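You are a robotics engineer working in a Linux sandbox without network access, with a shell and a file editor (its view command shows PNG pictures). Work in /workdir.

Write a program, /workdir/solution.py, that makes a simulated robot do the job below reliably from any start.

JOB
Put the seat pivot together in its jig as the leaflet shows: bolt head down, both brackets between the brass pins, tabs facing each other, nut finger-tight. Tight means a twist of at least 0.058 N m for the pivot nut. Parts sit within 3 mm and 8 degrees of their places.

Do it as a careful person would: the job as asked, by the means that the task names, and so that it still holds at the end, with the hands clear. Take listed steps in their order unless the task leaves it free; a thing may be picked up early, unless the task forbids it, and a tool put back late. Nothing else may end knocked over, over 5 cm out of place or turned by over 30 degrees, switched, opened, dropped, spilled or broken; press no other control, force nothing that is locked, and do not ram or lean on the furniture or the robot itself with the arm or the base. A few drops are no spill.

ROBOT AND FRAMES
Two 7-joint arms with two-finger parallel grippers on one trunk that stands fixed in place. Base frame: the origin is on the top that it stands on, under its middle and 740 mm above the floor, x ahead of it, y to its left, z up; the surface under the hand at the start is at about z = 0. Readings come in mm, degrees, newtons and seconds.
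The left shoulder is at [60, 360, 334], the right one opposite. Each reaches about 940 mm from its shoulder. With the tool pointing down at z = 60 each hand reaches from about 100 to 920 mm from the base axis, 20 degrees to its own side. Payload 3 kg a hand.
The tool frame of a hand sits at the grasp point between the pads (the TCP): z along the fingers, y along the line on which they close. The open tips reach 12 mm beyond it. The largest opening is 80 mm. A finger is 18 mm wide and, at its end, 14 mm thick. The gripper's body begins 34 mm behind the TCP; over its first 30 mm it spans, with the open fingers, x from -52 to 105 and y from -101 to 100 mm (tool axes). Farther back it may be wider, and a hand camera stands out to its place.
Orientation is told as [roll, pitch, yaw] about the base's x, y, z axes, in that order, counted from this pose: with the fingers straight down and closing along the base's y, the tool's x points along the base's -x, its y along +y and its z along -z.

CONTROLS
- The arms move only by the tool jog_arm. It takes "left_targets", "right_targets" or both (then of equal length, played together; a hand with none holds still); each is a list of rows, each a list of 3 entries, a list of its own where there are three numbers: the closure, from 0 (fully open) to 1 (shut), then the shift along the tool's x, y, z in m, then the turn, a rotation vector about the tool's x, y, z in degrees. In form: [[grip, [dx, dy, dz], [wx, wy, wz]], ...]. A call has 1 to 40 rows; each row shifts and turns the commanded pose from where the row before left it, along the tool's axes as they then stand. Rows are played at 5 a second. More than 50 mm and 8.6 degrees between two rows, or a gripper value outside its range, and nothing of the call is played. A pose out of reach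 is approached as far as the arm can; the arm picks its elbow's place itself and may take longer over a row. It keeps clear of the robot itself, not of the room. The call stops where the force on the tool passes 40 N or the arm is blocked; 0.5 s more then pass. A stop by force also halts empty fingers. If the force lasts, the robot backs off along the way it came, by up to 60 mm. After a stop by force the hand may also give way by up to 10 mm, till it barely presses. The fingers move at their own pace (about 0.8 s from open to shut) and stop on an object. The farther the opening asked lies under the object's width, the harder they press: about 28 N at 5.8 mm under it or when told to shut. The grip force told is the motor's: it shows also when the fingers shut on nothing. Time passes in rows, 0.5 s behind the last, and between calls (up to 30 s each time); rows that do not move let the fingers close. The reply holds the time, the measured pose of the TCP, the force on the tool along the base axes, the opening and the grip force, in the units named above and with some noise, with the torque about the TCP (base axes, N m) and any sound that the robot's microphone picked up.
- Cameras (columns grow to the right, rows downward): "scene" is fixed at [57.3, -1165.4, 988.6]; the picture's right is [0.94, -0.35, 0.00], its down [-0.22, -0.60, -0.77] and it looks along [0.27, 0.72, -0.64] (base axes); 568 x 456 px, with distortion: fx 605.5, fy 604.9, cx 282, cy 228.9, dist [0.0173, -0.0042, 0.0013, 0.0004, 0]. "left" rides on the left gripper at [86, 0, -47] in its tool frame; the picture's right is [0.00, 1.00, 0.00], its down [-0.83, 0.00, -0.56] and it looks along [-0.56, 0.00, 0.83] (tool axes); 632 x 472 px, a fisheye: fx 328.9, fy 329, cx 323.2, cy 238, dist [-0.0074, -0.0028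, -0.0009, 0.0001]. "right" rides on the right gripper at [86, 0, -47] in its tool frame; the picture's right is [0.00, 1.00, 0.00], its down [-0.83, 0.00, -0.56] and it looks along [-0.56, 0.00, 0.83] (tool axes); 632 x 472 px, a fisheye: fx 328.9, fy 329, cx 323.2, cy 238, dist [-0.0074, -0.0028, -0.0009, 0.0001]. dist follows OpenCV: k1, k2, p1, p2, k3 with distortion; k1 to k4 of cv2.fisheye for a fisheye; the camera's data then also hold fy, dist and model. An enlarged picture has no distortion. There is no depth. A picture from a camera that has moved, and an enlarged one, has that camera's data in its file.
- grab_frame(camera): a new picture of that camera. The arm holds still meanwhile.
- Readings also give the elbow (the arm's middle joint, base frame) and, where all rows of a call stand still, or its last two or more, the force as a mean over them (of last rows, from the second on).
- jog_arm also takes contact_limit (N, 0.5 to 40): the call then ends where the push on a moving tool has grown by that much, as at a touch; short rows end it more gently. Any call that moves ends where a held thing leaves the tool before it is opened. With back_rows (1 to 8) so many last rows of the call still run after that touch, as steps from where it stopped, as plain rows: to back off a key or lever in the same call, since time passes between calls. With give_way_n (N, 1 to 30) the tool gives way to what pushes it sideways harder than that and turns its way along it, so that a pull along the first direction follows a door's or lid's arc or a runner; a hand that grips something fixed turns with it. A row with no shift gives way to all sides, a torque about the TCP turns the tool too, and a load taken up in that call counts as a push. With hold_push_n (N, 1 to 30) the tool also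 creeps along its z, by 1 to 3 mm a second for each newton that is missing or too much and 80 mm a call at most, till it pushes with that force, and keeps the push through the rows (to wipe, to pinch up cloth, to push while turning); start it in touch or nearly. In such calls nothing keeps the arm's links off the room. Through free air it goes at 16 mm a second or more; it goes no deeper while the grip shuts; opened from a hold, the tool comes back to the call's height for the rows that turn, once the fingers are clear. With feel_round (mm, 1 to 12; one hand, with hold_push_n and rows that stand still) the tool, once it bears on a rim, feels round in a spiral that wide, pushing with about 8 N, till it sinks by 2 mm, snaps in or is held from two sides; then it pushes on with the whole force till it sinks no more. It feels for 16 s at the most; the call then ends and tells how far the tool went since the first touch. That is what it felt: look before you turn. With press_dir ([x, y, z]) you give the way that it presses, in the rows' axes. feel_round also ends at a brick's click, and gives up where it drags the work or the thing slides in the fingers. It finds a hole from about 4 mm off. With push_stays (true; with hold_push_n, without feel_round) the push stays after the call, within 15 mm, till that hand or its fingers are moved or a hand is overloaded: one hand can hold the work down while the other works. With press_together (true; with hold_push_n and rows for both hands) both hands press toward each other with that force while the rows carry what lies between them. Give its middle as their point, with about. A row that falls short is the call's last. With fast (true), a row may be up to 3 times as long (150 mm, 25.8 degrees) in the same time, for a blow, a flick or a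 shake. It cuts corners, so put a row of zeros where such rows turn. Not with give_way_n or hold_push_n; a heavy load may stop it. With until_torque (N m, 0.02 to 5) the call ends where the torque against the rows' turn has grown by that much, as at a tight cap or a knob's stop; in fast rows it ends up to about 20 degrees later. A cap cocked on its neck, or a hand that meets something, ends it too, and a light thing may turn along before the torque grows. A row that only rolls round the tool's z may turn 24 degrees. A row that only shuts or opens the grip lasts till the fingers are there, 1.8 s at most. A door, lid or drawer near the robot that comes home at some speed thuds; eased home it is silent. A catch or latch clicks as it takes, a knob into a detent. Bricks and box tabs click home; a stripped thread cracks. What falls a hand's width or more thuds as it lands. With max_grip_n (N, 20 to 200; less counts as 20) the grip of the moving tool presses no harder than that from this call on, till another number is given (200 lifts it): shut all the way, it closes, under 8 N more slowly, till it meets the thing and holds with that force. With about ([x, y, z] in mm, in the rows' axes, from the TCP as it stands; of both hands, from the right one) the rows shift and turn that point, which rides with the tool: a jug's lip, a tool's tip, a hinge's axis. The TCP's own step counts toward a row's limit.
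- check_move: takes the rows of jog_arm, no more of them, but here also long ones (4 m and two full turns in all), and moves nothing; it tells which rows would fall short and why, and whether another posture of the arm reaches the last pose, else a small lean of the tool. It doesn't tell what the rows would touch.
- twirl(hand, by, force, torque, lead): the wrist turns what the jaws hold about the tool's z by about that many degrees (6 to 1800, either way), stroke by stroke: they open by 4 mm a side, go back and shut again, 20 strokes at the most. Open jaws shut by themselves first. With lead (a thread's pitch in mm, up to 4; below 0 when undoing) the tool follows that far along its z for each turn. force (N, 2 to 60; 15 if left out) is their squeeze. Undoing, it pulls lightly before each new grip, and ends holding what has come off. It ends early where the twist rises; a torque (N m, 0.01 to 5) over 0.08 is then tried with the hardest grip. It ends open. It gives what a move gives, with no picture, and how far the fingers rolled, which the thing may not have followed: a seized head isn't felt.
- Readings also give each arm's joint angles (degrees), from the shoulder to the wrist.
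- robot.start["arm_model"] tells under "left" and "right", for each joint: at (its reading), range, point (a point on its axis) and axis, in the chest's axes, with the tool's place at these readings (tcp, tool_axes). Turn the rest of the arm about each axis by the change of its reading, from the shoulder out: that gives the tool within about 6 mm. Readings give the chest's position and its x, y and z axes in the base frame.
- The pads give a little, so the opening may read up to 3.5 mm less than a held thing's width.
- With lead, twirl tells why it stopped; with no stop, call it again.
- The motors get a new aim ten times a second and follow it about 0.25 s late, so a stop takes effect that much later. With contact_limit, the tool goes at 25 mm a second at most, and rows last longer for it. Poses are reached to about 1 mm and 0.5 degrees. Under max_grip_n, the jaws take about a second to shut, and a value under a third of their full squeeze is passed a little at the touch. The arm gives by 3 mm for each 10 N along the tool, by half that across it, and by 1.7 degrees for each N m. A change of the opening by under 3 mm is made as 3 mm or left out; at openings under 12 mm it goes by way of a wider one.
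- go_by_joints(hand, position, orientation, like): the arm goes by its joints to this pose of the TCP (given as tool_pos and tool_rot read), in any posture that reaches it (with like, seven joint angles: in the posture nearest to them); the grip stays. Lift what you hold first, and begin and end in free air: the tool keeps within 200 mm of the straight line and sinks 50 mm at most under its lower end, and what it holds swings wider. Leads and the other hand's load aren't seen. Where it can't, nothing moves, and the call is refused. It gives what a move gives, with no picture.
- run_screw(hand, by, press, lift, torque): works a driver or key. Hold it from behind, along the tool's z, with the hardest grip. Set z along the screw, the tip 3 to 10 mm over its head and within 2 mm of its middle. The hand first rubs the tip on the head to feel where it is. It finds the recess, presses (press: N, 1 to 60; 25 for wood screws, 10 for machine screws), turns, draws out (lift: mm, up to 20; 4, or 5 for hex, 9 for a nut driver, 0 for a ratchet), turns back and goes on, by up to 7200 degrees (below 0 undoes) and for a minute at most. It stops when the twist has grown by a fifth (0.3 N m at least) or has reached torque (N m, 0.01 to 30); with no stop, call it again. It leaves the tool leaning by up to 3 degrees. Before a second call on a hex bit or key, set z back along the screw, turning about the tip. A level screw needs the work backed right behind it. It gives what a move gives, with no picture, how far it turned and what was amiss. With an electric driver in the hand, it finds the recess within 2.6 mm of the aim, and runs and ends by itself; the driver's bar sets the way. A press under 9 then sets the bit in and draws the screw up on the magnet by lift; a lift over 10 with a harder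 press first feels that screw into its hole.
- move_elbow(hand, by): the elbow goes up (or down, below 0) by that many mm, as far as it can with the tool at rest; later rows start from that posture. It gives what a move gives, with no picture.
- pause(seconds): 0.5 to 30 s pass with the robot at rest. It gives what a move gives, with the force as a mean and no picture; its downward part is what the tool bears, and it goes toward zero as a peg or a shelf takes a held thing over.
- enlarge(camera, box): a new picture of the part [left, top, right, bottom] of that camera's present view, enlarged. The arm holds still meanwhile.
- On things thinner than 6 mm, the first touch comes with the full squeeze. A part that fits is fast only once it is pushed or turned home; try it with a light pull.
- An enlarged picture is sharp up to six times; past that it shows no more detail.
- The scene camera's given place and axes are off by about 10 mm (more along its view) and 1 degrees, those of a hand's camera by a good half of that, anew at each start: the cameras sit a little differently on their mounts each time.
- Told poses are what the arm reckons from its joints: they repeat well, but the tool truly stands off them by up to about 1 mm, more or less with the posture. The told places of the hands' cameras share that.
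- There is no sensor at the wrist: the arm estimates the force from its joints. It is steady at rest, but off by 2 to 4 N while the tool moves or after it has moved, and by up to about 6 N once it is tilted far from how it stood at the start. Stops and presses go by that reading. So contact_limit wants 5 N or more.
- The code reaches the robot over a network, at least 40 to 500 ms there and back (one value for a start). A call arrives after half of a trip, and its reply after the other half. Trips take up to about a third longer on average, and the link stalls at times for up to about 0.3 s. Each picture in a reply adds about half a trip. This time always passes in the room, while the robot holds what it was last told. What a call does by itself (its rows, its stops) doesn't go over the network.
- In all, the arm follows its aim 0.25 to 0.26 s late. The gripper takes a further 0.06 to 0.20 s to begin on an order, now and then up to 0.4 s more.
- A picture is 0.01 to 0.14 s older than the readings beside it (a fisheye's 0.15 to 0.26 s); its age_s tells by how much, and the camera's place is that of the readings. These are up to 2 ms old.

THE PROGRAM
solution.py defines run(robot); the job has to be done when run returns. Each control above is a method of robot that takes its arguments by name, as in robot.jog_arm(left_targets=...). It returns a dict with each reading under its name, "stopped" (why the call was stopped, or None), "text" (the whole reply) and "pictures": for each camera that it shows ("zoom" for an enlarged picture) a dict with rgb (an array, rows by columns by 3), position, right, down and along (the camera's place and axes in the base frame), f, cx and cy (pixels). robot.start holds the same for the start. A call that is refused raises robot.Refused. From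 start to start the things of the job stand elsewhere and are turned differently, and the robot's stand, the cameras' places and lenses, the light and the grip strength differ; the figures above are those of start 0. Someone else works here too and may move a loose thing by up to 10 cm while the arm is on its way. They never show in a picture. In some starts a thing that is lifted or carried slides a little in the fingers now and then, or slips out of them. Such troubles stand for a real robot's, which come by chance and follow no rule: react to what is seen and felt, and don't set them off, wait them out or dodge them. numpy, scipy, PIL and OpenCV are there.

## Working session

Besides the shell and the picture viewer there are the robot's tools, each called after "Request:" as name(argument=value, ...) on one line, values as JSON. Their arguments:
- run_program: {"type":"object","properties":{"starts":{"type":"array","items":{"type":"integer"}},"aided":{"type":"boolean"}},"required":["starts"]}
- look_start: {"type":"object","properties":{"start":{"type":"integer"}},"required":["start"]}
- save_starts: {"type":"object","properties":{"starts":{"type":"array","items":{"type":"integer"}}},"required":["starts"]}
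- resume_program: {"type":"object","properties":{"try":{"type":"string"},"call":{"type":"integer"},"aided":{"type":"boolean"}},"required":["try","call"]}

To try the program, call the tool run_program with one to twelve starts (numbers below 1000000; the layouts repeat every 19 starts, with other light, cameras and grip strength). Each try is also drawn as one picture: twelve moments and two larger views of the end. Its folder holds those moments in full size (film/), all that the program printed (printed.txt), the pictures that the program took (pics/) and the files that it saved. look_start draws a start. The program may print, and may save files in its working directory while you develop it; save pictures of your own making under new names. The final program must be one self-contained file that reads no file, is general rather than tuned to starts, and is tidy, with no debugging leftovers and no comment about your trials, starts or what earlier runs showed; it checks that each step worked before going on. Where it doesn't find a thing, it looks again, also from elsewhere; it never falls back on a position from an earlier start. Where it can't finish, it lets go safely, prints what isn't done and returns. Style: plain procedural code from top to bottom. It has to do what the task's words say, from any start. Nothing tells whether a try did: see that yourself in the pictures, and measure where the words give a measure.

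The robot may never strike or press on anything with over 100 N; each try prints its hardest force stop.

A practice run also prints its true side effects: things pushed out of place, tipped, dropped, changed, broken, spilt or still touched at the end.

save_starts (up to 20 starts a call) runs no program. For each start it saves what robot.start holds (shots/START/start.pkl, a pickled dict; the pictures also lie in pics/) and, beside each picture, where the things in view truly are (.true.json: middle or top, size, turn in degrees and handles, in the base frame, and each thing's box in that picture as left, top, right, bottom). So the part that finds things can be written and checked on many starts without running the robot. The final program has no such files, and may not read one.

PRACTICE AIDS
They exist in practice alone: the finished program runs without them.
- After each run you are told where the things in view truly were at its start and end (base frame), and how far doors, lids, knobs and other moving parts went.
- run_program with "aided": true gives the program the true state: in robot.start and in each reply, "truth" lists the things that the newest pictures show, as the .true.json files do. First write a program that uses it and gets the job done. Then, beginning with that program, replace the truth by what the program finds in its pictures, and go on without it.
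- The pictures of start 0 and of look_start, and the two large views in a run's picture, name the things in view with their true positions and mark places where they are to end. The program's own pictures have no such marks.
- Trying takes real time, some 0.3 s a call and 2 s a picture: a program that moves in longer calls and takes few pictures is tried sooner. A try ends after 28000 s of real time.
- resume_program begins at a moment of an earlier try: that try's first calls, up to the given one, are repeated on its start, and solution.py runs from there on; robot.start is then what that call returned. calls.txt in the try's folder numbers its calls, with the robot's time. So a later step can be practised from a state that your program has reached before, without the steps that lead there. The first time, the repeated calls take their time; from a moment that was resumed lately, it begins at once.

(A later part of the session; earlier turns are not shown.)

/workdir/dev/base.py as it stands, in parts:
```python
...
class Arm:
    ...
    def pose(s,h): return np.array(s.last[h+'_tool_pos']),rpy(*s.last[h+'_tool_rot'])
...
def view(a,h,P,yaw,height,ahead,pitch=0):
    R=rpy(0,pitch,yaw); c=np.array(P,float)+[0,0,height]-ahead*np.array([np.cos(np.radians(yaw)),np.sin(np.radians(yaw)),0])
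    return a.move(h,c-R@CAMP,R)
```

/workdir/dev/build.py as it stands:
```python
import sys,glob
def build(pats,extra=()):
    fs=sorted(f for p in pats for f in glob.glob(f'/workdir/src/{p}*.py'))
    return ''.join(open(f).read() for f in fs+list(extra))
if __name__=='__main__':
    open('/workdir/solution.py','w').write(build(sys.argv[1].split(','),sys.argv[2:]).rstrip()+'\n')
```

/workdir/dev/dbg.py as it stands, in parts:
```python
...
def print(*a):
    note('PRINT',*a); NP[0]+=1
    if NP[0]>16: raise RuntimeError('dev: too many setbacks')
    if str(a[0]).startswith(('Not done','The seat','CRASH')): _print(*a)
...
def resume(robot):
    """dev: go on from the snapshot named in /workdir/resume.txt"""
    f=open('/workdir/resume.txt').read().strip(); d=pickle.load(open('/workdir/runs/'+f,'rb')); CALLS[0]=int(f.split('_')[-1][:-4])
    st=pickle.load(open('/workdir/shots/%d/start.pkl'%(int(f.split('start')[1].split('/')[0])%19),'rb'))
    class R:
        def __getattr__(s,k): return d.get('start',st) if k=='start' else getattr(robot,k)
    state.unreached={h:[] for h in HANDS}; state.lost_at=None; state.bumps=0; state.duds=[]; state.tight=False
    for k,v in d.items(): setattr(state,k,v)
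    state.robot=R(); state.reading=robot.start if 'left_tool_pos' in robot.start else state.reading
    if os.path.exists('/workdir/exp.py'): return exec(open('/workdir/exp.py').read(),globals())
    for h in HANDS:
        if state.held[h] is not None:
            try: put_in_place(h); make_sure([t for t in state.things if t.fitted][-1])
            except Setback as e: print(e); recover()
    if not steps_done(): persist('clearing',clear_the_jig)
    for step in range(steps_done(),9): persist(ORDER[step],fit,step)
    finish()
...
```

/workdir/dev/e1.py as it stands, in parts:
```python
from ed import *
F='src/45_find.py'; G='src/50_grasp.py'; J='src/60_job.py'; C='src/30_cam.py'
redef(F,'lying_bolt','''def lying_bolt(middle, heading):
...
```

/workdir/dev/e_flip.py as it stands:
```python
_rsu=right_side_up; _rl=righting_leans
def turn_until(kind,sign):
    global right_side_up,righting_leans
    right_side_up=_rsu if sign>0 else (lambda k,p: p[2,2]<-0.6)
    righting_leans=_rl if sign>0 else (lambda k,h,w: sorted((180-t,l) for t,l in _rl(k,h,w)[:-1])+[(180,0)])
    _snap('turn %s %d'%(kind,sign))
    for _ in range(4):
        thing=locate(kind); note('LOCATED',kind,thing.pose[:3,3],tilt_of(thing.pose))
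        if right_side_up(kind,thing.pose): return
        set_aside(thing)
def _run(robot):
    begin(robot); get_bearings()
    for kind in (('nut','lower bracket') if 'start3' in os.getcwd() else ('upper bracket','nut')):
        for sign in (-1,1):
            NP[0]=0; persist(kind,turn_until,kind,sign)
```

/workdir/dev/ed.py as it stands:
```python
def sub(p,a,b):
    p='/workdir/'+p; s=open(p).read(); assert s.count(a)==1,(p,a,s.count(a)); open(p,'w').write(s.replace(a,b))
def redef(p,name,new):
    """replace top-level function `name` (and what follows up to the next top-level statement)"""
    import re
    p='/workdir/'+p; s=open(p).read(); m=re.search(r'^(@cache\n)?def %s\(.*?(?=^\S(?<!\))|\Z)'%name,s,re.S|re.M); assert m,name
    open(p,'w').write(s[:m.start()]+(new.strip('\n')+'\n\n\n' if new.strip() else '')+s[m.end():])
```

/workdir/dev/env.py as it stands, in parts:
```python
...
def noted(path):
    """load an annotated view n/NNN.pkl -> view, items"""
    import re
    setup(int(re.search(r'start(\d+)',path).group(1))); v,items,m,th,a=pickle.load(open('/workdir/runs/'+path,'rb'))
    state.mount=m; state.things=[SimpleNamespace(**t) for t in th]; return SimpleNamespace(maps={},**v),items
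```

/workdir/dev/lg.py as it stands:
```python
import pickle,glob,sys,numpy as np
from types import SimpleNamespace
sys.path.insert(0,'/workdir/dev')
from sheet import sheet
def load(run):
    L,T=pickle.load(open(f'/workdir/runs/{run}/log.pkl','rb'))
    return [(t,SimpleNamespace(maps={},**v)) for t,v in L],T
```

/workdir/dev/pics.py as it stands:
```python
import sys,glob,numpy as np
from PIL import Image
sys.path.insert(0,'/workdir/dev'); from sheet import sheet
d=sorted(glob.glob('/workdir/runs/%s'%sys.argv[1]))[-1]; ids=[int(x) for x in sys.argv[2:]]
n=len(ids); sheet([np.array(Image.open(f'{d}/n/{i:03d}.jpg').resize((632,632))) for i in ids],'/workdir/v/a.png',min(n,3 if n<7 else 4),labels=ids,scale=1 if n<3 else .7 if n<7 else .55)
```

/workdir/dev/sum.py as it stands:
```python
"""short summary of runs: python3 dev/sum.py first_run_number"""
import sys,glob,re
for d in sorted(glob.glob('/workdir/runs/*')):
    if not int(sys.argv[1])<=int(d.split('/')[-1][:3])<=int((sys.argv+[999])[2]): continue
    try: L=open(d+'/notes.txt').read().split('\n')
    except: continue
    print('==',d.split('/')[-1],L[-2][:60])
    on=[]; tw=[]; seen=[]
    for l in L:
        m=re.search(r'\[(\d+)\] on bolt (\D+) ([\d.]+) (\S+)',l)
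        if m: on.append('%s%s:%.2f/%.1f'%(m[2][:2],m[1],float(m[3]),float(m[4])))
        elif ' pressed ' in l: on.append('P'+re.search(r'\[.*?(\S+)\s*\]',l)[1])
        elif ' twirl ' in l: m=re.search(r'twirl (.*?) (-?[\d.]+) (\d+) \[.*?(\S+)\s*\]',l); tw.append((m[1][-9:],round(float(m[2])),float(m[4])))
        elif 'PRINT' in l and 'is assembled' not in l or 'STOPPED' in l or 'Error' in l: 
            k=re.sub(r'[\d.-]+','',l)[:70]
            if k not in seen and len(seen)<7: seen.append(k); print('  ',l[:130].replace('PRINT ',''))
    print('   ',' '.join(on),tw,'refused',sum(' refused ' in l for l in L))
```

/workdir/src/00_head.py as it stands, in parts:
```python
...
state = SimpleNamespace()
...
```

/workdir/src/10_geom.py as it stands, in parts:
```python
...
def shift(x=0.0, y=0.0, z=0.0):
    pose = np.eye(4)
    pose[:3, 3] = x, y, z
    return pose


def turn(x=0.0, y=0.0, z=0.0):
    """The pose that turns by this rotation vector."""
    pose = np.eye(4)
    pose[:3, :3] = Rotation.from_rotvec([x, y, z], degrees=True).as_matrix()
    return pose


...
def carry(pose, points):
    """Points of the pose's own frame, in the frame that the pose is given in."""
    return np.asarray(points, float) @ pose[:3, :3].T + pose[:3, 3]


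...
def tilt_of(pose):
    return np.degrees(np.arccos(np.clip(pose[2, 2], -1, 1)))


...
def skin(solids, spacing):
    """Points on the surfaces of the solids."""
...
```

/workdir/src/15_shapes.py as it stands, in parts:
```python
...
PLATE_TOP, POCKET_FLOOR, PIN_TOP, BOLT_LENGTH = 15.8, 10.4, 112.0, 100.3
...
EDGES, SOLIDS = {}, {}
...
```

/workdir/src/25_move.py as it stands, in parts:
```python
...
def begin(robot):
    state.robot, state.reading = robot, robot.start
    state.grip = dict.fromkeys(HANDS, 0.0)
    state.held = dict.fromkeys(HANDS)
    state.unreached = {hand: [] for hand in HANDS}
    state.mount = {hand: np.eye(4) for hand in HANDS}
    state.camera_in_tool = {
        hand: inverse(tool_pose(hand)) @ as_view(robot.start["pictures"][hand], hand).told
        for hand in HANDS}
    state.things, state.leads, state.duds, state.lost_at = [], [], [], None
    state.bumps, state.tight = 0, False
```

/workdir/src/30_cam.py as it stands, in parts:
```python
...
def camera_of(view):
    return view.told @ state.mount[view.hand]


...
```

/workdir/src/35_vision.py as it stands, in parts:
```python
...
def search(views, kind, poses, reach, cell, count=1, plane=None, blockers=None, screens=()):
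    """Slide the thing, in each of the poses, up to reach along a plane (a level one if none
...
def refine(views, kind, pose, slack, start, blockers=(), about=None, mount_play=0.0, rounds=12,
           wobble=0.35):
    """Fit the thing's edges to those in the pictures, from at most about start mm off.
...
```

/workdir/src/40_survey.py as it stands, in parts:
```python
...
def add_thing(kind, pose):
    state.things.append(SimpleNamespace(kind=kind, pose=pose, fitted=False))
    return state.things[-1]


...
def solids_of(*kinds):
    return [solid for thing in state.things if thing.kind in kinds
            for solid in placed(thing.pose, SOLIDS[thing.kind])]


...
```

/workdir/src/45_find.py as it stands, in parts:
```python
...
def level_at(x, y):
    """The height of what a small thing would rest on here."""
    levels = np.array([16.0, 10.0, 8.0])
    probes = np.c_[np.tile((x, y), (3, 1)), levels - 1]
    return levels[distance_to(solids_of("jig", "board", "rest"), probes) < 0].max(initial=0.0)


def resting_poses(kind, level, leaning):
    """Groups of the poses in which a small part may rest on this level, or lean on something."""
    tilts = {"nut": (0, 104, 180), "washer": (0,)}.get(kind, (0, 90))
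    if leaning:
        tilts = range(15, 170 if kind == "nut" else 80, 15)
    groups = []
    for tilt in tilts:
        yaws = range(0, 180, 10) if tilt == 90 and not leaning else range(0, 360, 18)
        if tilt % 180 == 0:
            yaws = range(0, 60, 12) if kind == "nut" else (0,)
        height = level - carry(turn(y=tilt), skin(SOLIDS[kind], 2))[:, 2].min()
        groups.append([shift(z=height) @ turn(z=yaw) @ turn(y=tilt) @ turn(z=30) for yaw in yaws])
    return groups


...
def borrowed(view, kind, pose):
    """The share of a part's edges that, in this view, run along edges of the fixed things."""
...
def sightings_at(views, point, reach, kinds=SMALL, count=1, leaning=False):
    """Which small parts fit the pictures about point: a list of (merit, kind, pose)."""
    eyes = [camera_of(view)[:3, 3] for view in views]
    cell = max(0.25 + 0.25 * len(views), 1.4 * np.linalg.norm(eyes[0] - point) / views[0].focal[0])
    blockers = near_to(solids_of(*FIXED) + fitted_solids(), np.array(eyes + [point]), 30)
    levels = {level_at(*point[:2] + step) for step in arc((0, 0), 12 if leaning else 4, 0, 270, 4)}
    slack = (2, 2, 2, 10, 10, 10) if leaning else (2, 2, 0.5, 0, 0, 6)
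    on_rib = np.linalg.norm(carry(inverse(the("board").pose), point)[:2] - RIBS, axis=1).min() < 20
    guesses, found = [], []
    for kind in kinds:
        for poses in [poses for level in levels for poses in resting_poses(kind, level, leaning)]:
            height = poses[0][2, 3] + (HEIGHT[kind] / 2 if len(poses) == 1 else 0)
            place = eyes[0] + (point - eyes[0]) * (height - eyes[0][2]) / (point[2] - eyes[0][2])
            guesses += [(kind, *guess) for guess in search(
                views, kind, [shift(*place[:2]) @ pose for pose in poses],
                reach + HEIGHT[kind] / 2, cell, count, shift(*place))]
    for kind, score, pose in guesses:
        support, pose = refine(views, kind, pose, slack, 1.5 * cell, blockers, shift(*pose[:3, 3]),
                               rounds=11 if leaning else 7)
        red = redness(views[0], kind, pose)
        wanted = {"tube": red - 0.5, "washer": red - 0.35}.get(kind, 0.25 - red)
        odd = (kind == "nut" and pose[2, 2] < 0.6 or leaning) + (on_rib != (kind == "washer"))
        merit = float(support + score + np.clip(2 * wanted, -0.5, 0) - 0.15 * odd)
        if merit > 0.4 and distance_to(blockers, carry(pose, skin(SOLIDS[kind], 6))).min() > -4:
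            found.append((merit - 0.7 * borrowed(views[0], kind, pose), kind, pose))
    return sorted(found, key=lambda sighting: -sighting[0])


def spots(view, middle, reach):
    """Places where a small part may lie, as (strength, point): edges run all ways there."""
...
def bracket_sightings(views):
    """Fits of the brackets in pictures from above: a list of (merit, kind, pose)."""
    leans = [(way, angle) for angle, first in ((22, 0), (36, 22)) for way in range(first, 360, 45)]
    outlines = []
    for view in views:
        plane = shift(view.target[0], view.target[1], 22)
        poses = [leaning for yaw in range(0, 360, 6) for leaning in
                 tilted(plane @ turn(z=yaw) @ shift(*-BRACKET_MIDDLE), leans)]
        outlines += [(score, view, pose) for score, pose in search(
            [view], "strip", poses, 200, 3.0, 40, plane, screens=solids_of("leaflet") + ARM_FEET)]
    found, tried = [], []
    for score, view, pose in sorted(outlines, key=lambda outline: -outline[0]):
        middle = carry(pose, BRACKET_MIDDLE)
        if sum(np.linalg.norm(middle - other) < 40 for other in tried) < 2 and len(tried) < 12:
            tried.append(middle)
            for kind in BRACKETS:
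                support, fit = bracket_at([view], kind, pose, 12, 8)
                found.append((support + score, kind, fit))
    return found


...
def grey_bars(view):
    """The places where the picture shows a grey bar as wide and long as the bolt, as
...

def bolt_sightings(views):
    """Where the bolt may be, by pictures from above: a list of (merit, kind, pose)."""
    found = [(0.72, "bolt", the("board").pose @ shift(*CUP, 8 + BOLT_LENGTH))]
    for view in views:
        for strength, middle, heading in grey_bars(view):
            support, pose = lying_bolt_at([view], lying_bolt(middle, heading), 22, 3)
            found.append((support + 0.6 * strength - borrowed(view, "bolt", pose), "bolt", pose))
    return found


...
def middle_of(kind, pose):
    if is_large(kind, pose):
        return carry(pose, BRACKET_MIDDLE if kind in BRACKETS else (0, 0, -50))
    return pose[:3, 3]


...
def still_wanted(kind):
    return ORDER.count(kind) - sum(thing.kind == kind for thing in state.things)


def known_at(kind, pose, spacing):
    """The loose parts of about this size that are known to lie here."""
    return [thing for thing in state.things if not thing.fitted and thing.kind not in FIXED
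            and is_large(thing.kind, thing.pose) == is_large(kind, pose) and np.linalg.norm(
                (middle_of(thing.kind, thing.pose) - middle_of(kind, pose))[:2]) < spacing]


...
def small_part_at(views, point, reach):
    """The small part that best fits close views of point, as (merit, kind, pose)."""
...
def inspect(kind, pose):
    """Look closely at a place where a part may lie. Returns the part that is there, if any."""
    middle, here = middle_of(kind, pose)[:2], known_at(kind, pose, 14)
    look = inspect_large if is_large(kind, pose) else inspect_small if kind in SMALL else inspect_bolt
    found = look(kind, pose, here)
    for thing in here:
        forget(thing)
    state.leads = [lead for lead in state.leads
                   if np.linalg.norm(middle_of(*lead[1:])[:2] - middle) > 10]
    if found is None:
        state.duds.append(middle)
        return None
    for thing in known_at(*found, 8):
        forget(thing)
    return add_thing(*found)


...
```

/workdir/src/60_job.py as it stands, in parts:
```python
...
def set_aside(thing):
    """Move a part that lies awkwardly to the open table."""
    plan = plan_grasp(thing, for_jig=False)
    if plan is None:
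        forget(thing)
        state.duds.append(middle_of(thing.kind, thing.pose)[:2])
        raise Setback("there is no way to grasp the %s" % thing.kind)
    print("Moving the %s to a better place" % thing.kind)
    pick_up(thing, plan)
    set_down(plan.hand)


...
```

Request:
run_program(starts=[3,7], aided=true)

```text
start 3: the program ran to its end; ended at 1949 s after 752 calls; force stops 0; side effects: none; picture: runs/034_start3/film.png
truly, at the start (base frame, mm): pivot bolt middle [335.0, 134.0, 58.0], turned -87.0 degrees; lower hinge bracket middle [318.0, -361.0, 36.0], turned -105.0 degrees; leather pivot washer middle [289.0, 132.0, 18.0], turned -87.0 degrees; pivot spacer middle [312.0, -254.0, 6.0], turned 118.0 degrees; pivot tube middle [509.0, 130.0, 24.0], turned 135.0 degrees; pivot spacer middle [470.0, 135.0, 6.0], turned 179.0 degrees; leather pivot washer middle [292.0, 77.0, 18.0], turned -87.0 degrees; upper hinge bracket middle [283.0, -486.0, 31.0], turned -105.0 degrees; pivot nut middle [441.0, 12.0, 5.0], turned -9.0 degrees; leaflet middle [591.0, -241.0, 133.0], turned -95.0 degrees; hardware board middle [319.0, 58.0, 15.0], turned -87.0 degrees
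truly, at the end (base frame, mm): pivot bolt middle [335.0, 134.0, 58.0], turned -87.0 degrees; lower hinge bracket middle [318.0, -361.0, 36.0], turned -105.0 degrees; leather pivot washer middle [289.0, 132.0, 18.0], turned -87.0 degrees; pivot spacer middle [312.0, -254.0, 6.0], turned 118.0 degrees; pivot tube middle [509.0, 130.0, 24.0], turned 135.0 degrees; pivot spacer middle [470.0, 135.0, 6.0], turned 179.0 degrees; leather pivot washer middle [292.0, 77.0, 18.0], turned -87.0 degrees; upper hinge bracket middle [283.0, -486.0, 31.0], turned -105.0 degrees; pivot nut middle [437.0, 213.0, 7.0], turned 131.0 degrees; hardware board middle [319.0, 58.0, 15.0], turned -87.0 degrees; leaflet middle [591.0, -241.0, 133.0], turned -95.0 degrees
CRASH

start 7: the program ran to its end; ended at 763 s after 362 calls; force stops 0; side effects: none; picture: runs/034_start7/film.png
truly, at the start (base frame, mm): pivot bolt middle [284.0, 225.0, 58.0], turned -81.0 degrees; lower hinge bracket middle [351.0, -316.0, 36.0], turned -97.0 degrees; leather pivot washer middle [239.0, 217.0, 18.0], turned -81.0 degrees; pivot spacer middle [426.0, 165.0, 6.0], turned -161.0 degrees; pivot tube middle [427.0, 74.0, 24.0], turned -155.0 degrees; pivot spacer middle [545.0, 157.0, 6.0], turned 107.0 degrees; leather pivot washer middle [248.0, 163.0, 18.0], turned -81.0 degrees; upper hinge bracket middle [343.0, -449.0, 11.0], turned 27.0 degrees; pivot nut middle [320.0, 53.0, 13.0], turned 39.0 degrees; leaflet middle [661.0, -92.0, 133.0], turned -88.0 degrees
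truly, at the end (base frame, mm): pivot bolt middle [284.0, 225.0, 58.0], turned -81.0 degrees; lower hinge bracket middle [351.0, -316.0, 36.0], turned -97.0 degrees; leather pivot washer middle [239.0, 217.0, 18.0], turned -81.0 degrees; pivot spacer middle [426.0, 165.0, 6.0], turned -161.0 degrees; pivot tube middle [427.0, 74.0, 24.0], turned -155.0 degrees; pivot spacer middle [545.0, 157.0, 6.0], turned 107.0 degrees; leather pivot washer middle [247.0, 163.0, 18.0], turned -81.0 degrees; upper hinge bracket middle [499.0, -502.0, 4.0], turned 128.0 degrees; pivot nut middle [384.0, 330.0, 5.0], turned -105.0 degrees; hardware board middle [276.0, 147.0, 15.0], turned -81.0 degrees
```

```bash
cd /workdir && for r in 034_start3 034_start7; do echo $r; sed -n '/=====/,$p' runs/$r/notes.txt | grep -v "at grasp\|grasp cost\|Moving the" | sed 's/np.float64//g; s/  */ /g; s/[()]//g' | cut -c1-135 | head -48; done
```

```text
034_start3
c80 142s ===== turn nut -1 cpu 70 real 180
c90 192s [0] small 1 [1.14, 'nut', 0, 1.12, 'nut', 0, 0.6, 'nut', 180] [440.79 11.66 4.79]
c90 192s LOCATED nut [440.79 11.66 4.79] 0.00
c94 207s [1] before grasp nut 0.68 [-0.02 0.19 0.18]
c101 218s [2] held nut 0.63 [-0.14 0.33 -0.26] [-0.26 -0.05 -0.1 ] 13.60
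c106 232s set down [ 0.04 0.33 -0.43] [440.07 210.34 11.64] 71.69 130.00
c113 242s [3] small 1 [0.87, 'nut', 180, 0.86, 'nut', 180, 0.81, 'nut', 180] [449.52 220.18 5.21]
c117 251s [4] small 2 [0.99, 'nut', 180, 0.9, 'nut', 180, 0.75, 'spacer', 0] [449.68 219.85 5.29]
c117 251s LOCATED nut [449.68 219.85 5.29] 180.00
c117 251s ===== turn nut 1 cpu 86 real 256
c121 259s [5] small 1 [0.85, 'nut', 180, 0.79, 'nut', 177, 0.79, 'nut', 180] [449.71 220.42 5.26]
c124 268s [6] small 2 [1.0, 'nut', 180, 0.9, 'nut', 180, 0.79, 'spacer', 0] [449.65 219.99 5.37]
c124 268s LOCATED nut [449.65 219.99 5.37] 180.00
c128 284s [7] before grasp nut 0.63 [ 0.02 -0.22 -0.1 ]
c135 295s [8] held nut 0.67 [-0.68 0.31 0.48] [-0.19 0.16 0.28] 16.00
c141 311s set down [-0.22 -0.13 1.25] [439.81 209.84 9.75] 111.09 133.00
c146 318s [9] small 1 [0.68, 'nut', 105, 0.66, 'nut', 104, 0.58, 'spacer', 75] [437.48 211.55 10.11]
c150 327s [10] small 2 [0.67, 'nut', 104, 0.65, 'nut', 105, 0.61, 'nut', 105] [436.95 212.7 8.29]
c154 340s [11] around
c157 346s [12] small 1 [1.16, 'spacer', 0, 0.69, 'nut', 180, 0.69, 'nut', 180] [ 312.24 -255.07 5.66]
c162 355s [13] small 1 [1.07, 'spacer', 0, 0.65, 'nut', 180, 0.63, 'nut', 180] [469.38 134.44 5.53]
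c171 376s [14] small 1 [0.68, 'spacer', 68, 0.54, 'spacer', 90, 0.45, 'nut', 72] [ 440.89 -192.35 22.96]
c174 386s [15] small 2 [0.38, 'spacer', 90, 0.07, 'nut', 72, 0.02, 'nut', 67] [ 445.53 -185.22 18.84]
c180 411s [16] small 1 [0.84, 'washer', 76, 0.71, 'washer', 76, 0.44, 'nut', 78] [368.97 143.87 11.44]
c184 425s [17] small 2 [0.28, 'nut', 104, 0, 'spacer', 0] [365.38 150.99 15.82]
c184 425s PRINT Looking for the nut again
c212 506s [18] small 1 [0.56, 'spacer', 67, 0.52, 'spacer', 90, 0.47, 'spacer', 90] [ 437.4 -156.3 31.68]
c215 516s [19] small 2 [0.04, 'nut', 72, 0, 'spacer', 0] [ 436.25 -161.66 28.76]
c218 529s [20] around
c229 554s [21] small 1 [1.14, 'spacer', 0, 0.69, 'nut', 180, 0.67, 'nut', 180] [ 312.56 -254.96 5.66]
c234 564s [22] small 1 [1.07, 'spacer', 0, 0.64, 'nut', 180, 0.64, 'nut', 180] [469.43 134.38 5.63]
c241 582s [23] small 1 [0.25, 'nut', 70, 0, 'spacer', 0] [ 477.53 -413.42 17.66]
c241 582s PRINT Looking for the nut again
c272 674s [24] small 1 [0.48, 'spacer', 90, 0.48, 'spacer', 90, 0.47, 'nut', 88] [385.69 133.08 8.8 ]
c278 689s [25] small 2 [0, 'spacer', 0] [385.69 133.08 8.8 ]
c282 704s [26] around
c285 710s [27] small 1 [1.16, 'spacer', 0, 0.68, 'nut', 180, 0.67, 'nut', 180] [ 312.28 -255.02 5.79]
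c290 720s [28] small 1 [1.07, 'spacer', 0, 0.64, 'nut', 180, 0.62, 'nut', 180] [469.44 134.33 5.5 ]
c300 744s [29] small 1 [0.48, 'spacer', 90, 0.48, 'spacer', 90, 0.46, 'spacer', 90] [281.91 -58.99 16.86]
c303 756s [30] small 2 [0.24, 'spacer', 90, 0.19, 'spacer', 90, 0, 'spacer', 0] [279.75 -59. 9.02]
c303 756s PRINT Looking for the nut again
c342 868s [31] small 1 [1.16, 'spacer', 0, 0.71, 'nut', 180, 0.68, 'nut', 180] [ 312.39 -254.85 5.7 ]
c347 875s [32] small 1 [1.08, 'spacer', 0, 0.63, 'nut', 180, 0.63, 'nut', 180] [469.32 134.34 5.62]
c347 875s PRINT Setback with nut: the nut was not found
c347 875s ===== turn nut 1 cpu 321 real 821
c347 875s PRINT Looking for the nut again
c379 962s [33] small 1 [1.14, 'spacer', 0, 0.69, 'nut', 180, 0.69, 'nut', 180] [ 312.46 -254.99 5.74]
c384 972s [34] small 1 [1.09, 'spacer', 0, 0.65, 'nut', 180, 0.63, 'nut', 180] [469.23 134.37 5.57]
034_start7
c80 131s ===== turn upper bracket -1 cpu 70 real 172
c87 174s [0] lower bracket [0.74, 0.62, 0.51, 0.47] [ 317.47 -277.5 21.57] 0.20
c93 185s [1] upper bracket [0.61, 0.78, 0.51, 0.5] [ 334.22 -497.5 24.75] 24.98
c93 185s LOCATED upper bracket [ 334.22 -497.5 24.75] 24.98
c98 225s [2] before grasp upper bracket 0.77 [ 1.15 -0.53 0.18]
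c106 235s [3] held upper bracket 0.55 [-0.71 0.77 0.42] [-0.14 0.19 -0.66] 20.80
c112 251s set down [-0.07 -0.06 -0.08] [ 452.32 -452.05 42.98] 101.04 94.00
c120 264s [4] upper bracket [0.12, 0.12, 0.14, 0.15] [ 511.49 -497.16 24.68] 17.42
c123 272s [5] around
c129 288s [6] upper bracket [0.5, 0.51, 0.62, 0.72] [ 450.92 -471.22 2.37] 179.69
c129 288s LOCATED upper bracket [ 450.92 -471.22 2.37] 179.69
c129 288s ===== turn upper bracket 1 cpu 130 real 323
c135 300s [7] upper bracket [0.62, 0.72, 0.5, 0.52] [ 451.07 -471.33 2.43] 179.68
c135 300s LOCATED upper bracket [ 451.07 -471.33 2.43] 179.68
c139 320s [8] before grasp upper bracket 0.69 [-0.69 0.16 0.17]
c147 330s [9] held upper bracket 0.58 [-0.69 3.45 -0.17] [-0.11 0.7 0.79] 21.10
c148 334s STOPPED go_by_joints stopped right hand: the held thing left the tool; the commanded pose is now the measured [-136.7 -15.1 -
c148 334s PRINT Setback with upper bracket: the right arm was stopped: stopped right hand: the held thing left the tool; the commanded 
c154 343s [10] around
c154 343s ===== turn upper bracket 1 cpu 152 real 391
c160 353s [11] upper bracket [0.5, 0.53, 0.63, 0.72] [ 461.08 -492.59 2.26] 179.70
c160 353s LOCATED upper bracket [ 461.08 -492.59 2.26] 179.70
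c164 372s [12] before grasp upper bracket 0.68 [-0.56 0.05 0.42]
c172 382s [13] held upper bracket 0.59 [-0.12 3.58 -0.53] [0.31 0.48 1.38] 21.10
c178 398s set down [-0.39 0.37 2.66] [ 547.6 -482.26 43.61] 72.45 88.00
c187 412s [14] lower bracket [0.16, 0.19, 0.2, 0.19] [ 475.04 -529.39 23.54] 162.64
c190 419s [15] around
c196 430s [16] upper bracket [0.64, 0.79, 0.52, 0.5] [ 550.55 -502.64 9.29] 16.69
c196 430s LOCATED upper bracket [ 550.55 -502.64 9.29] 16.69
c196 430s ===== turn nut -1 cpu 181 real 474
c202 449s [17] small 1 [1.18, 'nut', 0, 1.17, 'nut', 0, 0.56, 'spacer', 0] [319.05 53.38 12.94]
c202 449s LOCATED nut [319.05 53.38 12.94] 0.00
c210 471s [18] before grasp nut 0.75 [-0.11 0.01 0.36]
c217 481s [19] held nut 0.64 [ 0.38 0.27 -0.12] [0.11 0.21 0.65] 12.20
c223 495s set down [-0.36 0.47 0.17] [409.64 240.47 12.71] 71.94 130.00
c228 502s [20] small 1 [0.66, 'nut', 105, 0.6, 'nut', 104, 0.49, 'spacer', 90] [412.98 243.8 9.56]
c231 507s [21] small 2 [0.81, 'nut', 105, 0.73, 'nut', 105, 0.7, 'nut', 104] [412.77 243.66 9.26]
c231 507s LOCATED nut [412.77 243.66 9.26] 104.87
c237 520s [22] before grasp nut 0.58 [-0.26 0.11 -0.11]
c244 530s [23] held nut 0.67 [ 0.25 -0.65 0.47] [-0.15 0.09 0.55] 15.90
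c248 541s set down [ 0.07 -0.22 0.22] [410.08 239.74 10.97] 148.68 136.00
c253 547s [24] small 1 [1.01, 'nut', 180, 0.96, 'nut', 180, 0.91, 'spacer', 0] [415.16 238.75 5.3 ]
c257 554s [25] small 2 [1.08, 'nut', 180, 0.99, 'nut', 180, 0.92, 'spacer', 0] [414.97 238.58 5.5 ]
c257 554s LOCATED nut [414.97 238.58 5.5 ] 180.00
c257 554s ===== turn nut 1 cpu 205 real 564
c261 561s [26] small 1 [0.94, 'nut', 180, 0.89, 'nut', 180, 0.82, 'spacer', 0] [415.03 238.92 5.3 ]
c264 566s [27] small 2 [0.98, 'nut', 180, 0.97, 'nut', 180, 0.86, 'spacer', 0] [414.91 238.52 5.64]
c264 566s LOCATED nut [414.91 238.52 5.64] 180.00
```

```bash
cd /workdir; grep "nut" runs/034_start3/truth.txt | tail -1;  grep "nut" runs/034_start7/truth.txt | tail -1; tail -8 runs/034_start7/notes.txt | sed 's/np.float64//g; s/  */ /g; s/[()]//g' | cut -c1-135; python3 dev/pics.py '034_start3' 9 10 11
```

```text
c143 pivot nut [437, 213, 7] yaw 131 tilt 105
c358 pivot nut [384, 330, 5] yaw -105 tilt 0
c337 712s PRINT Moving the nut to a better place
c344 732s [37] before grasp nut 0.70 [ 1.5 -0.1 -0.64]
c348 738s at grasp [ 0.88 0.4 -0.59]
c351 742s [38] held nut 0.73 [ 0.13 -0.36 0.13] [-0.12 0.45 0.15] 15.70
c357 756s set down [-0.15 0.77 0.65] [379.83 330.75 11.05] 42.68 133.00
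c362 763s [39] small 1 [1.15, 'nut', 0, 1.09, 'nut', 0, 0.54, 'nut', 180] [383.32 329.63 5.24]
c362 763s LOCATED nut [383.32 329.63 5.24] 0.00
c362 763s END cpu 240 real 708
```

View /workdir/v/a.png

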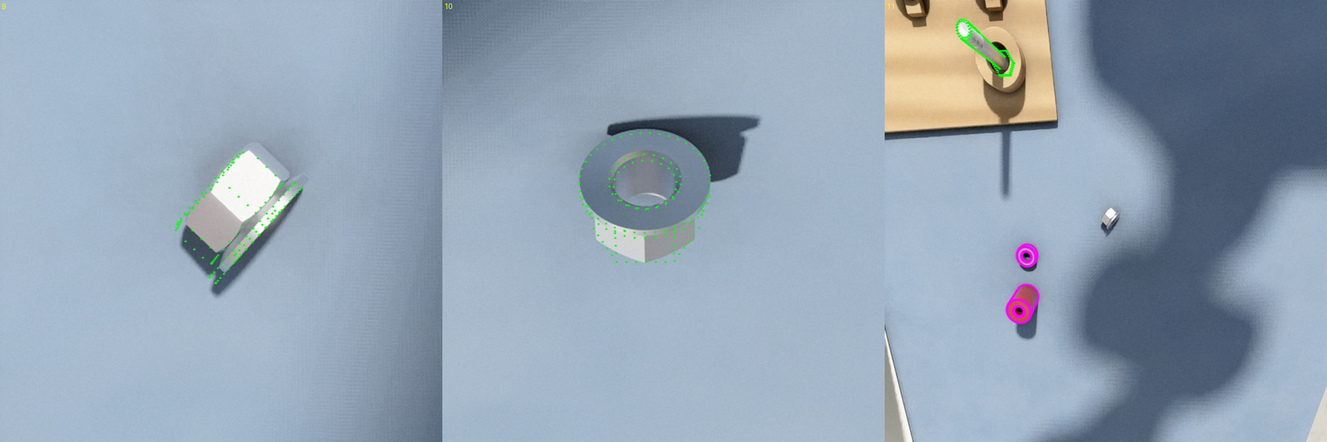

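```bash
cd /workdir/dev && cat > e.py <<'E'
from ed import *
F='src/45_find.py'
redef(F,'resting_poses','''def resting_poses(kind, level, leaning):
    """Groups of the poses in which a small part may rest on this level, or lean on something."""
    tilts = {"nut": (0, 104, 180), "washer": (0,)}.get(kind, (0, 90))
    if leaning:
        tilts = range(15, 170 if kind == "nut" else 80, 15)
    groups = []
    for tilt in tilts:
        yaws = {0: (0,), 180: (0,), 90: range(0, 360 if leaning else 180, 10)}.get(tilt, range(0, 360, 15))
        spins = range(0, 60, 30 if tilt % 180 else 12) if kind == "nut" else (0,)
        height = level - carry(turn(y=tilt), skin(SOLIDS[kind], 2))[:, 2].min()
        groups.append([shift(z=height) @ turn(z=yaw) @ turn(y=tilt) @ turn(z=spin)
                       for yaw in yaws for spin in spins])
    return groups
''')
sub(F,'''odd = (kind == "nut" and pose[2, 2] < 0.6 or leaning) + (on_rib != (kind == "washer"))''','''odd = (kind == "nut" and pose[2, 2] < -0.6 or leaning) + (on_rib != (kind == "washer"))''')
E
python3 e.py; cd ..; cat > dev/t2.py <<'E'
exec(open('/workdir/dev/env.py').read())
def note(*a,**k): print(*a)
for run,a,b in (('034_start3',9,10),('034_start7',20,21)):
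    v1,it=noted(run+'/n/%03d.pkl'%a); v2,_=noted(run+'/n/%03d.pkl'%b)
    for V in ([v1],[v1,v2]): m,k,p=small_part_at(V,it[0][1][:3,3],10 if len(V)==1 else 7)
v,_=noted('034_start3/n/011.pkl')
for s,pt in sorted(spots(v,v.target,230),key=lambda s:-s[0])[:9]: print(round(s,2),pt,[(round(m,2),k,round(tilt_of(p))) for m,k,p in sightings_at([v],pt,5,['nut'])])
E
python3 dev/t2.py | sed 's/np.float64//g; s/[()]//g'
```

```text
small 1 [0.88, 'nut', 104, 0.63, 'nut', 104, 0.61, 'nut', 109] [436.8 212.7   8.1]
small 2 [0.91, 'nut', 104, 0.81, 'nut', 104, 0, 'spacer', 0] [436.8 212.8   8.3]
small 1 [0.96, 'nut', 104, 0.51, 'nut', 104, 0.46, 'spacer', 90] [413.2 243.8   9.1]
small 2 [1.03, 'nut', 104, 0.85, 'nut', 104, 0.48, 'spacer', 0] [412.9 243.7   9.4]
0.15 [520.8 121.8  12. ] []
0.14 [469.8 138.8  12. ] [1.0, 'nut', 180, 0.8, 'nut', 0, 0.57, 'nut', 104]
0.1 [439.8 210.8  12. ] [0.62, 'nut', 104, 0.49, 'nut', 0, 0.41, 'nut', 180]
0.09 [308.8  77.8  12. ] []
0.08 [372.8 127.8  12. ] [0.7, 'nut', 104, 0.68, 'nut', 104]
0.07 [308.8 133.8  12. ] []
0.07 [499.8 133.8  12. ] [0.57, 'nut', 104]
```

```bash
cd /workdir/dev && cat > e.py <<'E'
from ed import *
F='src/45_find.py'
redef(F,'adopt','''def doubt_about(kind, pose):
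    """How much it counts against a sighting that close looks showed something else there."""
    return sum(0.25 if found is None else 0.6 * (found != kind) for place, found in state.visits
               if np.linalg.norm(place - middle_of(kind, pose)[:2]) < 8)


def adopt(sightings, spacing):
    """Note the likeliest of the sightings as parts, as many of each kind as are missing, and
    keep the others as leads."""
    leads = [(merit - doubt_about(kind, pose), kind, pose)
             for merit, kind, pose in sightings if merit > 0.5]
    for merit, kind, pose in sorted(leads, key=lambda lead: -lead[0]):
        if merit > 0.7 and still_wanted(kind) > 0 and not known_at(kind, pose, spacing):
            add_thing(kind, pose)
    state.leads += leads
''')
sub(F,'''    if found is None:
        state.duds.append(middle)
        return None
''','''    if found is None:
        state.visits.append((middle, None))
        return None
    state.visits.append((middle_of(*found)[:2], found[0]))
''')
sub('src/25_move.py','state.duds','state.visits')
sub('src/60_job.py','state.duds.append(middle_of(thing.kind, thing.pose)[:2])','state.visits.append((middle_of(thing.kind, thing.pose)[:2], None))')
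sub('dev/dbg.py','state.duds=[]','state.visits=[]')
E
python3 e.py; cd ..; python3 dev/build.py 0,1,2,3,4,5,6 dev/dbg.py
```

```text
(no output)
```

Request:
run_program(starts=[15,8,19,24], aided=true)

```text
start 15: the program ran to its end; ended at 928 s after 481 calls; force stops 0; side effects: none; picture: runs/035_start15/film.png
truly, at the start (base frame, mm): pivot bolt middle [280.0, 138.0, 58.0], turned -122.0 degrees; lower hinge bracket middle [372.0, -399.0, 36.0], turned -76.0 degrees; leather pivot washer middle [242.0, 163.0, 18.0], turned -122.0 degrees; pivot spacer middle [181.0, -322.0, 6.0], turned -70.0 degrees; pivot tube middle [251.0, 239.0, 24.0], turned 134.0 degrees; pivot spacer middle [234.0, -112.0, 6.0], turned 153.0 degrees; leather pivot washer middle [212.0, 116.0, 18.0], turned -122.0 degrees; upper hinge bracket middle [386.0, -583.0, 5.0], turned -121.0 degrees; pivot nut middle [214.0, 26.0, 13.0], turned -122.0 degrees; leaflet middle [524.0, -85.0, 133.0], turned -89.0 degrees
truly, at the end (base frame, mm): pivot bolt middle [320.0, -180.0, 61.0], turned 148.0 degrees; lower hinge bracket middle [358.0, -212.0, 32.0], turned -89.0 degrees; leather pivot washer middle [320.0, -180.0, 97.0], turned -164.0 degrees; pivot spacer middle [320.0, -180.0, 89.0], turned 72.0 degrees; pivot tube middle [320.0, -180.0, 60.0], turned -152.0 degrees; pivot spacer middle [320.0, -180.0, 30.0], turned 95.0 degrees; leather pivot washer middle [320.0, -180.0, 23.0], turned -161.0 degrees; upper hinge bracket middle [357.0, -214.0, 88.0], turned -91.0 degrees; pivot nut middle [320.0, -180.0, 108.0], turned 134.0 degrees
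The seat pivot is assembled and its nut is tight.

start 8: the program ran to its end; ended at 960 s after 519 calls; force stops 0; side effects: none; picture: runs/035_start8/film.png
truly, at the start (base frame, mm): pivot bolt middle [327.0, 118.0, 58.0], turned -60.0 degrees; lower hinge bracket middle [333.0, -399.0, 36.0], turned -94.0 degrees; leather pivot washer middle [287.0, 95.0, 18.0], turned -60.0 degrees; pivot spacer middle [241.0, -171.0, 6.0], turned 10.0 degrees; pivot tube middle [388.0, -142.0, 34.0], turned 124.0 degrees; pivot spacer middle [475.0, -119.0, 6.0], turned -55.0 degrees; leather pivot washer middle [314.0, 47.0, 18.0], turned -60.0 degrees; upper hinge bracket middle [352.0, -608.0, 6.0], turned 152.0 degrees; pivot nut middle [395.0, 7.0, 13.0], turned -60.0 degrees; leaflet middle [618.0, -166.0, 133.0], turned -96.0 degrees; hardware board middle [347.0, 43.0, 15.0], turned -60.0 degrees
truly, at the end (base frame, mm): pivot bolt middle [370.0, -180.0, 61.0], turned -152.0 degrees; lower hinge bracket middle [407.0, -213.0, 32.0], turned -91.0 degrees; leather pivot washer middle [370.0, -180.0, 97.0], turned -152.0 degrees; pivot spacer middle [370.0, -180.0, 30.0], turned -47.0 degrees; pivot tube middle [370.0, -180.0, 60.0], turned 149.0 degrees; pivot spacer middle [370.0, -180.0, 89.0], turned -121.0 degrees; leather pivot washer middle [370.0, -180.0, 23.0], turned -154.0 degrees; upper hinge bracket middle [407.0, -213.0, 88.0], turned -91.0 degrees; pivot nut middle [370.0, -180.0, 108.0], turned -40.0 degrees
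The seat pivot is assembled and its nut is tight.

start 19: the program ran to its end; ended at 782 s after 327 calls; force stops 1, the hardest at 52 N; side effects: none; picture: runs/035_start19/film.png
truly, at the start (base frame, mm): pivot bolt middle [423.0, 205.0, 58.0], turned -94.0 degrees; lower hinge bracket middle [416.0, -353.0, 36.0], turned -80.0 degrees; leather pivot washer middle [377.0, 208.0, 18.0], turned -94.0 degrees; pivot spacer middle [535.0, 169.0, 6.0], turned 146.0 degrees; pivot tube middle [303.0, 93.0, 24.0], turned -1.0 degrees; pivot spacer middle [232.0, 191.0, 6.0], turned -70.0 degrees; leather pivot washer middle [373.0, 153.0, 18.0], turned -94.0 degrees; upper hinge bracket middle [448.0, -539.0, 14.0], turned 157.0 degrees; pivot nut middle [282.0, -31.0, 5.0], turned 153.0 degrees; leaflet middle [625.0, -210.0, 133.0], turned -83.0 degrees; hardware board middle [398.0, 131.0, 15.0], turned -94.0 degrees
truly, at the end (base frame, mm): pivot bolt middle [376.0, -142.0, 66.0], turned -155.0 degrees; lower hinge bracket middle [416.0, -353.0, 36.0], turned -80.0 degrees; leather pivot washer middle [377.0, 208.0, 18.0], turned -94.0 degrees; pivot spacer middle [535.0, 169.0, 6.0], turned 146.0 degrees; pivot tube middle [303.0, 93.0, 24.0], turned -1.0 degrees; pivot spacer middle [232.0, 191.0, 6.0], turned -70.0 degrees; leather pivot washer middle [373.0, 153.0, 18.0], turned -94.0 degrees; upper hinge bracket middle [448.0, -539.0, 14.0], turned 157.0 degrees; pivot nut middle [282.0, -31.0, 5.0], turned 153.0 degrees; bracket rest middle [418.0, -423.0, 21.0], turned -80.0 degrees
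CRASH

start 24: the program ran to its end; ended at 1398 s after 565 calls; force stops 0; side effects: none; picture: runs/035_start24/film.png
truly, at the start (base frame, mm): pivot bolt middle [236.0, 174.0, 58.0], turned -62.0 degrees; lower hinge bracket middle [370.0, -349.0, 36.0], turned -102.0 degrees; leather pivot washer middle [196.0, 153.0, 18.0], turned -62.0 degrees; pivot spacer middle [285.0, -189.0, 6.0], turned -171.0 degrees; pivot tube middle [462.0, -109.0, 24.0], turned 0.0 degrees; pivot spacer middle [460.0, -20.0, 6.0], turned 132.0 degrees; leather pivot washer middle [221.0, 104.0, 18.0], turned -62.0 degrees; upper hinge bracket middle [314.0, -536.0, 8.0], turned -50.0 degrees; pivot nut middle [313.0, 33.0, 13.0], turned -140.0 degrees; leaflet middle [621.0, -56.0, 133.0], turned -81.0 degrees
truly, at the end (base frame, mm): pivot bolt middle [362.0, -3.0, 50.0], turned -13.0 degrees; lower hinge bracket middle [370.0, -349.0, 36.0], turned -102.0 degrees; leather pivot washer middle [196.0, 153.0, 18.0], turned -62.0 degrees; pivot spacer middle [285.0, -189.0, 6.0], turned -171.0 degrees; pivot tube middle [462.0, -109.0, 24.0], turned 0.0 degrees; pivot spacer middle [460.0, -20.0, 6.0], turned 132.0 degrees; leather pivot washer middle [221.0, 104.0, 18.0], turned -62.0 degrees; upper hinge bracket middle [314.0, -536.0, 8.0], turned -50.0 degrees; pivot nut middle [313.0, 33.0, 13.0], turned -140.0 degrees; hardware board middle [253.0, 99.0, 15.0], turned -62.0 degrees
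CRASH
```

```bash
cd /workdir; python3 dev/sum.py 35 | cut -c1-230; grep -h " refused " runs/035*/notes.txt | sed 's/.*\] //' | sed 's/[0-9.]\+/#/g' | sort | uniq -c
```

```text
== 035_start15 c476 928s  END cpu 466 real 1559
   c308 543s  Setback with the spacer: the left hand did not get there: None
    bo8:0.68/0.8 lo17:0.70/0.0 wa26:0.66/2.0 sp35:0.68/-0.0 P0.71 tu44:0.66/-0.1 sp54:0.72/0.5 wa63:0.70/1.1 up72:0.64/0.8 nu83:0.69/1.1 [('None', 900, 4.15), ('None', 900, 1.05), ('asked for', 38, 0.65), ('asked for', 2, 0.55)] r
== 035_start19 c327 781s  END cpu 458 real 1091
   c101 218s  STOPPED jog_arm stopped in row 3 (left hand): the force on the tool passed its limit at 52 N (the readings [ 41.3  27.9
   c101 218s  Setback with the bolt: forced drop
   c128 281s  Looking for the bolt again
   c216 498s  Could not look at a bolt: no place to look from
   c251 560s  Setback with the bolt: the bolt was not found
       if NP[0]>16: raise RuntimeError('dev: too many setbacks')
   RuntimeError: dev: too many setbacks
     [] refused 0
== 035_start24 c565 1397s  END cpu 587 real 1578
   c98 222s  Setback with the bolt: forced drop
   c118 266s  Looking for the bolt again
   c292 704s  Setback with the bolt: the bolt was not found
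   c451 1109s  Trying another view: no clear way for the right arm
   c451 1109s  Could not look at a bolt: no place to look from
       if NP[0]>16: raise RuntimeError('dev: too many setbacks')
   RuntimeError: dev: too many setbacks
     [] refused 0
== 035_start8 c514 960s  END cpu 210 real 1276
   c98 190s  STOPPED jog_arm stopped in row 6 (left hand): the held thing left the tool; the commanded pose is now the  [ 30.2  -7.6 
   c98 190s  Setback with the bolt: the left hand did not get there: stopped in row 6 (left hand): the held thing left the tool
   c365 616s  STOPPED go_by_joints stopped (left hand): the held thing left the tool; the commanded pose is now the measured  [ 49.5 
   c365 616s  Setback with the washer: the left arm was stopped: stopped (left hand): the held thing left the tool; the command
   c387 662s  Setback with the washer: the washer is no longer where it was
    bo11:0.63/1.1 lo20:0.69/-0.2 wa29:0.67/2.3 sp38:0.69/0.5 P1.05 tu47:0.63/0.2 sp56:0.73/0.4 wa72:0.64/1.7 up81:0.76/1.1 nu89:0.61/1.2 [('None', 900, 5.44), ('None', 900, 4.84), ('asked for', 28, 4.94)] refused 5
     10 it found no way there; nothing moved
```

```bash
cd /workdir; awk '/^c(29|30|31|32|33)[0-9] /' runs/035_start15/notes.txt | sed 's/np.float64//g; s/  */ /g; s/[()]//g' | cut -c1-140 | head -20; grep -h refused runs/035_start8/notes.txt | sed 's/  */ /g' | cut -c1-110; grep -n "^30[3-9]\b" runs/035_start15/calls.txt | cut -c1-160
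cd dev; cat > e.py <<'E'
from ed import *
F='src/45_find.py'
sub(F,'''def bolt_sightings(views):''','''def standing_bolt_at(view, point):
    """The fit of a bolt that stands with its head about at point: (merit, pose)."""
    eye, level = camera_of(view)[:3, 3], level_at(*point[:2])
    head = eye + (point - eye) * (level + 4 - eye[2]) / (point[2] - eye[2])
    poses = [shift(*head[:2], level + BOLT_LENGTH) @ turn(z=yaw) for yaw in range(0, 60, 15)]
    score, pose = search([view], "bolt", poses, 10, 1.2, plane=shift(*head))[0]
    support, pose = refine([view], "bolt", pose, (2, 2, 1, 0, 0, 6), 2, solids_of("jig"))
    return support + score - borrowed(view, "bolt", pose), pose


def bolt_sightings(views):''')
sub(F,'''    for view in views:
        for strength, middle, heading in grey_bars(view):''','''    for view in views:
        for _, point in spots(view, view.target, 230):
            merit, pose = standing_bolt_at(view, point)
            found.append((merit, "bolt", pose))
        for strength, middle, heading in grey_bars(view):''')
E
python3 e.py; cd ..; cat > dev/t.py <<'E'
exec(open('/workdir/dev/env.py').read())
import glob,re
for run in ['035_start19','035_start24','028_start8','028_start12','027_start19','027_start22','027_start24']:
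    tr=[l for l in open(f'/workdir/runs/{run}/truth.txt') if 'bolt' in l][-1].strip()
    n=[re.search(r'\[(\d+)\]',l).group(1) for l in open(f'/workdir/runs/{run}/notes.txt') if 'around' in l][0]
    v,_=noted(f'{run}/n/{int(n):03d}.pkl'); state.things=[t for t in state.things if t.kind!='bolt']
    t0=time.time(); S=sorted(bolt_sightings([v])[1:],key=lambda s:-s[0])
    print(run,n,tr[15:],[(round(m,2),middle_of(k,p).round().tolist()) for m,k,p in S[:4]],round(time.time()-t0))
E
python3 dev/t.py | sed 's/np.float64//g; s/[()]//g; s/\.0\b//g'
```

```text
c290 484s [43] jig 0.78 [ 320.18 -180.33 -0.14] -89.95
c291 484s [44] on bolt tube 0.66 -0.11 [0.18 0.14] 0.16
c291 484s ===== fit spacer cpu 227 real 730
c301 504s [45] small 1 [1.16, 'spacer', 0, 0.74, 'nut', 104, 0.71, 'nut', 104] [ 182.17 -322.55 5.16]
c301 504s grasp cost 8.21
c303 536s refused left [ 77. 42. -5. 83. 28. 65. -122.] [ 192. -323. 150.] [75. 16.] it found no way there; nothing moved
c304 538s refused left [ 77. 42. -5. 83. 28. 65. -122.] [ 192. -323. 150.] [75. 16.] it found no way there; nothing moved
c305 540s refused left [ 77. 42. -5. 83. 28. 65. -122.] [ 192. -323. 150.] [75. 16.] it found no way there; nothing moved
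c306 541s jogged [-8.29 0. 10.8 0.41 -7.75 -1.78 3.76]
c306 541s refused left [ 77. 50. -3. 82. 29. 58. -125.] [ 192. -323. 66.] [42. 12.] it found no way there; nothing moved
c306 541s refused left [ 73. 46. 1. 83. 25. 61. -122.] [ 191. -324. 107.] [73. 15.] it found no way there; nothing moved
c308 543s PRINT Setback with the spacer: the left hand did not get there: None
c308 543s ===== fit spacer cpu 334 real 890
c311 546s [46] small 1 [1.25, 'spacer', 0, 0.74, 'nut', 180, 0.74, 'nut', 104] [ 181.83 -322.03 5.16]
c311 546s grasp cost 9.96
c315 579s [47] before grasp spacer 0.76 [ 0.08 -0.22 0.3 ]
c319 585s at grasp [-0.35 -0.06 -0.15]
c322 588s [48] held spacer 0.67 [ 0.87 -0.46 0.21] [-0.25 -0.22 0.48] 16.20
c322 588s ===== put left cpu 439 real 1048
c328 598s [49] held spacer 0.69 [-0.77 0.29 -0.06] [ 0.04 -0.02 -0.16] 16.20
c144 250s refused left [68. 56. 8. 59. -7. 66. 25.] [ 298. -381. 156.] [114. 30.] it found no way there; nothi
c145 252s refused left [68. 56. 8. 59. -7. 66. 25.] [ 298. -381. 156.] [114. 30.] it found no way there; nothi
c146 254s refused left [68. 56. 8. 59. -7. 66. 25.] [ 298. -381. 156.] [114. 30.] it found no way there; nothi
c147 255s refused left [68. 56. 8. 59. -7. 66. 25.] [ 298. -381. 156.] [114. 30.] it found no way there; nothi
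c171 327s refused right [-89. 34. 115. 142. -36. 67. 10.] [ 444. -211. 260.] [130. 194.] it found no way there
303:303 536.3 s go_by_joints
304:304 538.1 s go_by_joints
305:305 539.5 s go_by_joints
306:306 540.7 s jog_arm
307:307 542.2 s jog_arm
308:308 542.9 s jog_arm
309:309 544.8 s go_by_joints
035_start19 3  [376, -142, 66] yaw -155 tilt 1 [0.49, [551, -377, 5], 0.49, [551, -377, 5], 0.49, [551, -376, 5], 0.49, [551, -376, 5]] 4
035_start24 3 [362, -3, 50] yaw -13 tilt 0 [0.88, [362, -3, 100], 0.45, [314, 35, 108], 0.34, [287, -186, 100], 0.31, [462, -101, 100]] 2
028_start8 3 [359, -104, 11] yaw -52 tilt 99 [0.84, [359, -104, 10], 0.51, [511, -316, 5], 0.49, [394, 10, 108], 0.47, [511, -309, 5]] 4
028_start12 3 [337, -34, 5] yaw 67 tilt 92 [1.01, [336, -35, 5], 0.36, [418, -270, 100], 0.35, [349, -151, 20], 0.35, [289, -145, 100]] 3
027_start19 3 [459, -132, 15] yaw -73 tilt 103 [0.85, [459, -132, 14], 0.85, [459, -132, 14], 0.46, [334, 49, 100], 0.36, [307, 90, 100]] 4
027_start22 3 [371, -85, 18] yaw 180 tilt 96 [0.89, [371, -85, 17], 0.89, [371, -85, 17], 0.89, [371, -85, 17], 0.72, [483, -417, 5]] 4
027_start24 3 [373, -40, 11] yaw 40 tilt 85 [0.9, [374, -40, 11], 0.45, [314, 35, 108], 0.4, [287, -186, 100], 0.33, [225, 99, 116]] 3
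```

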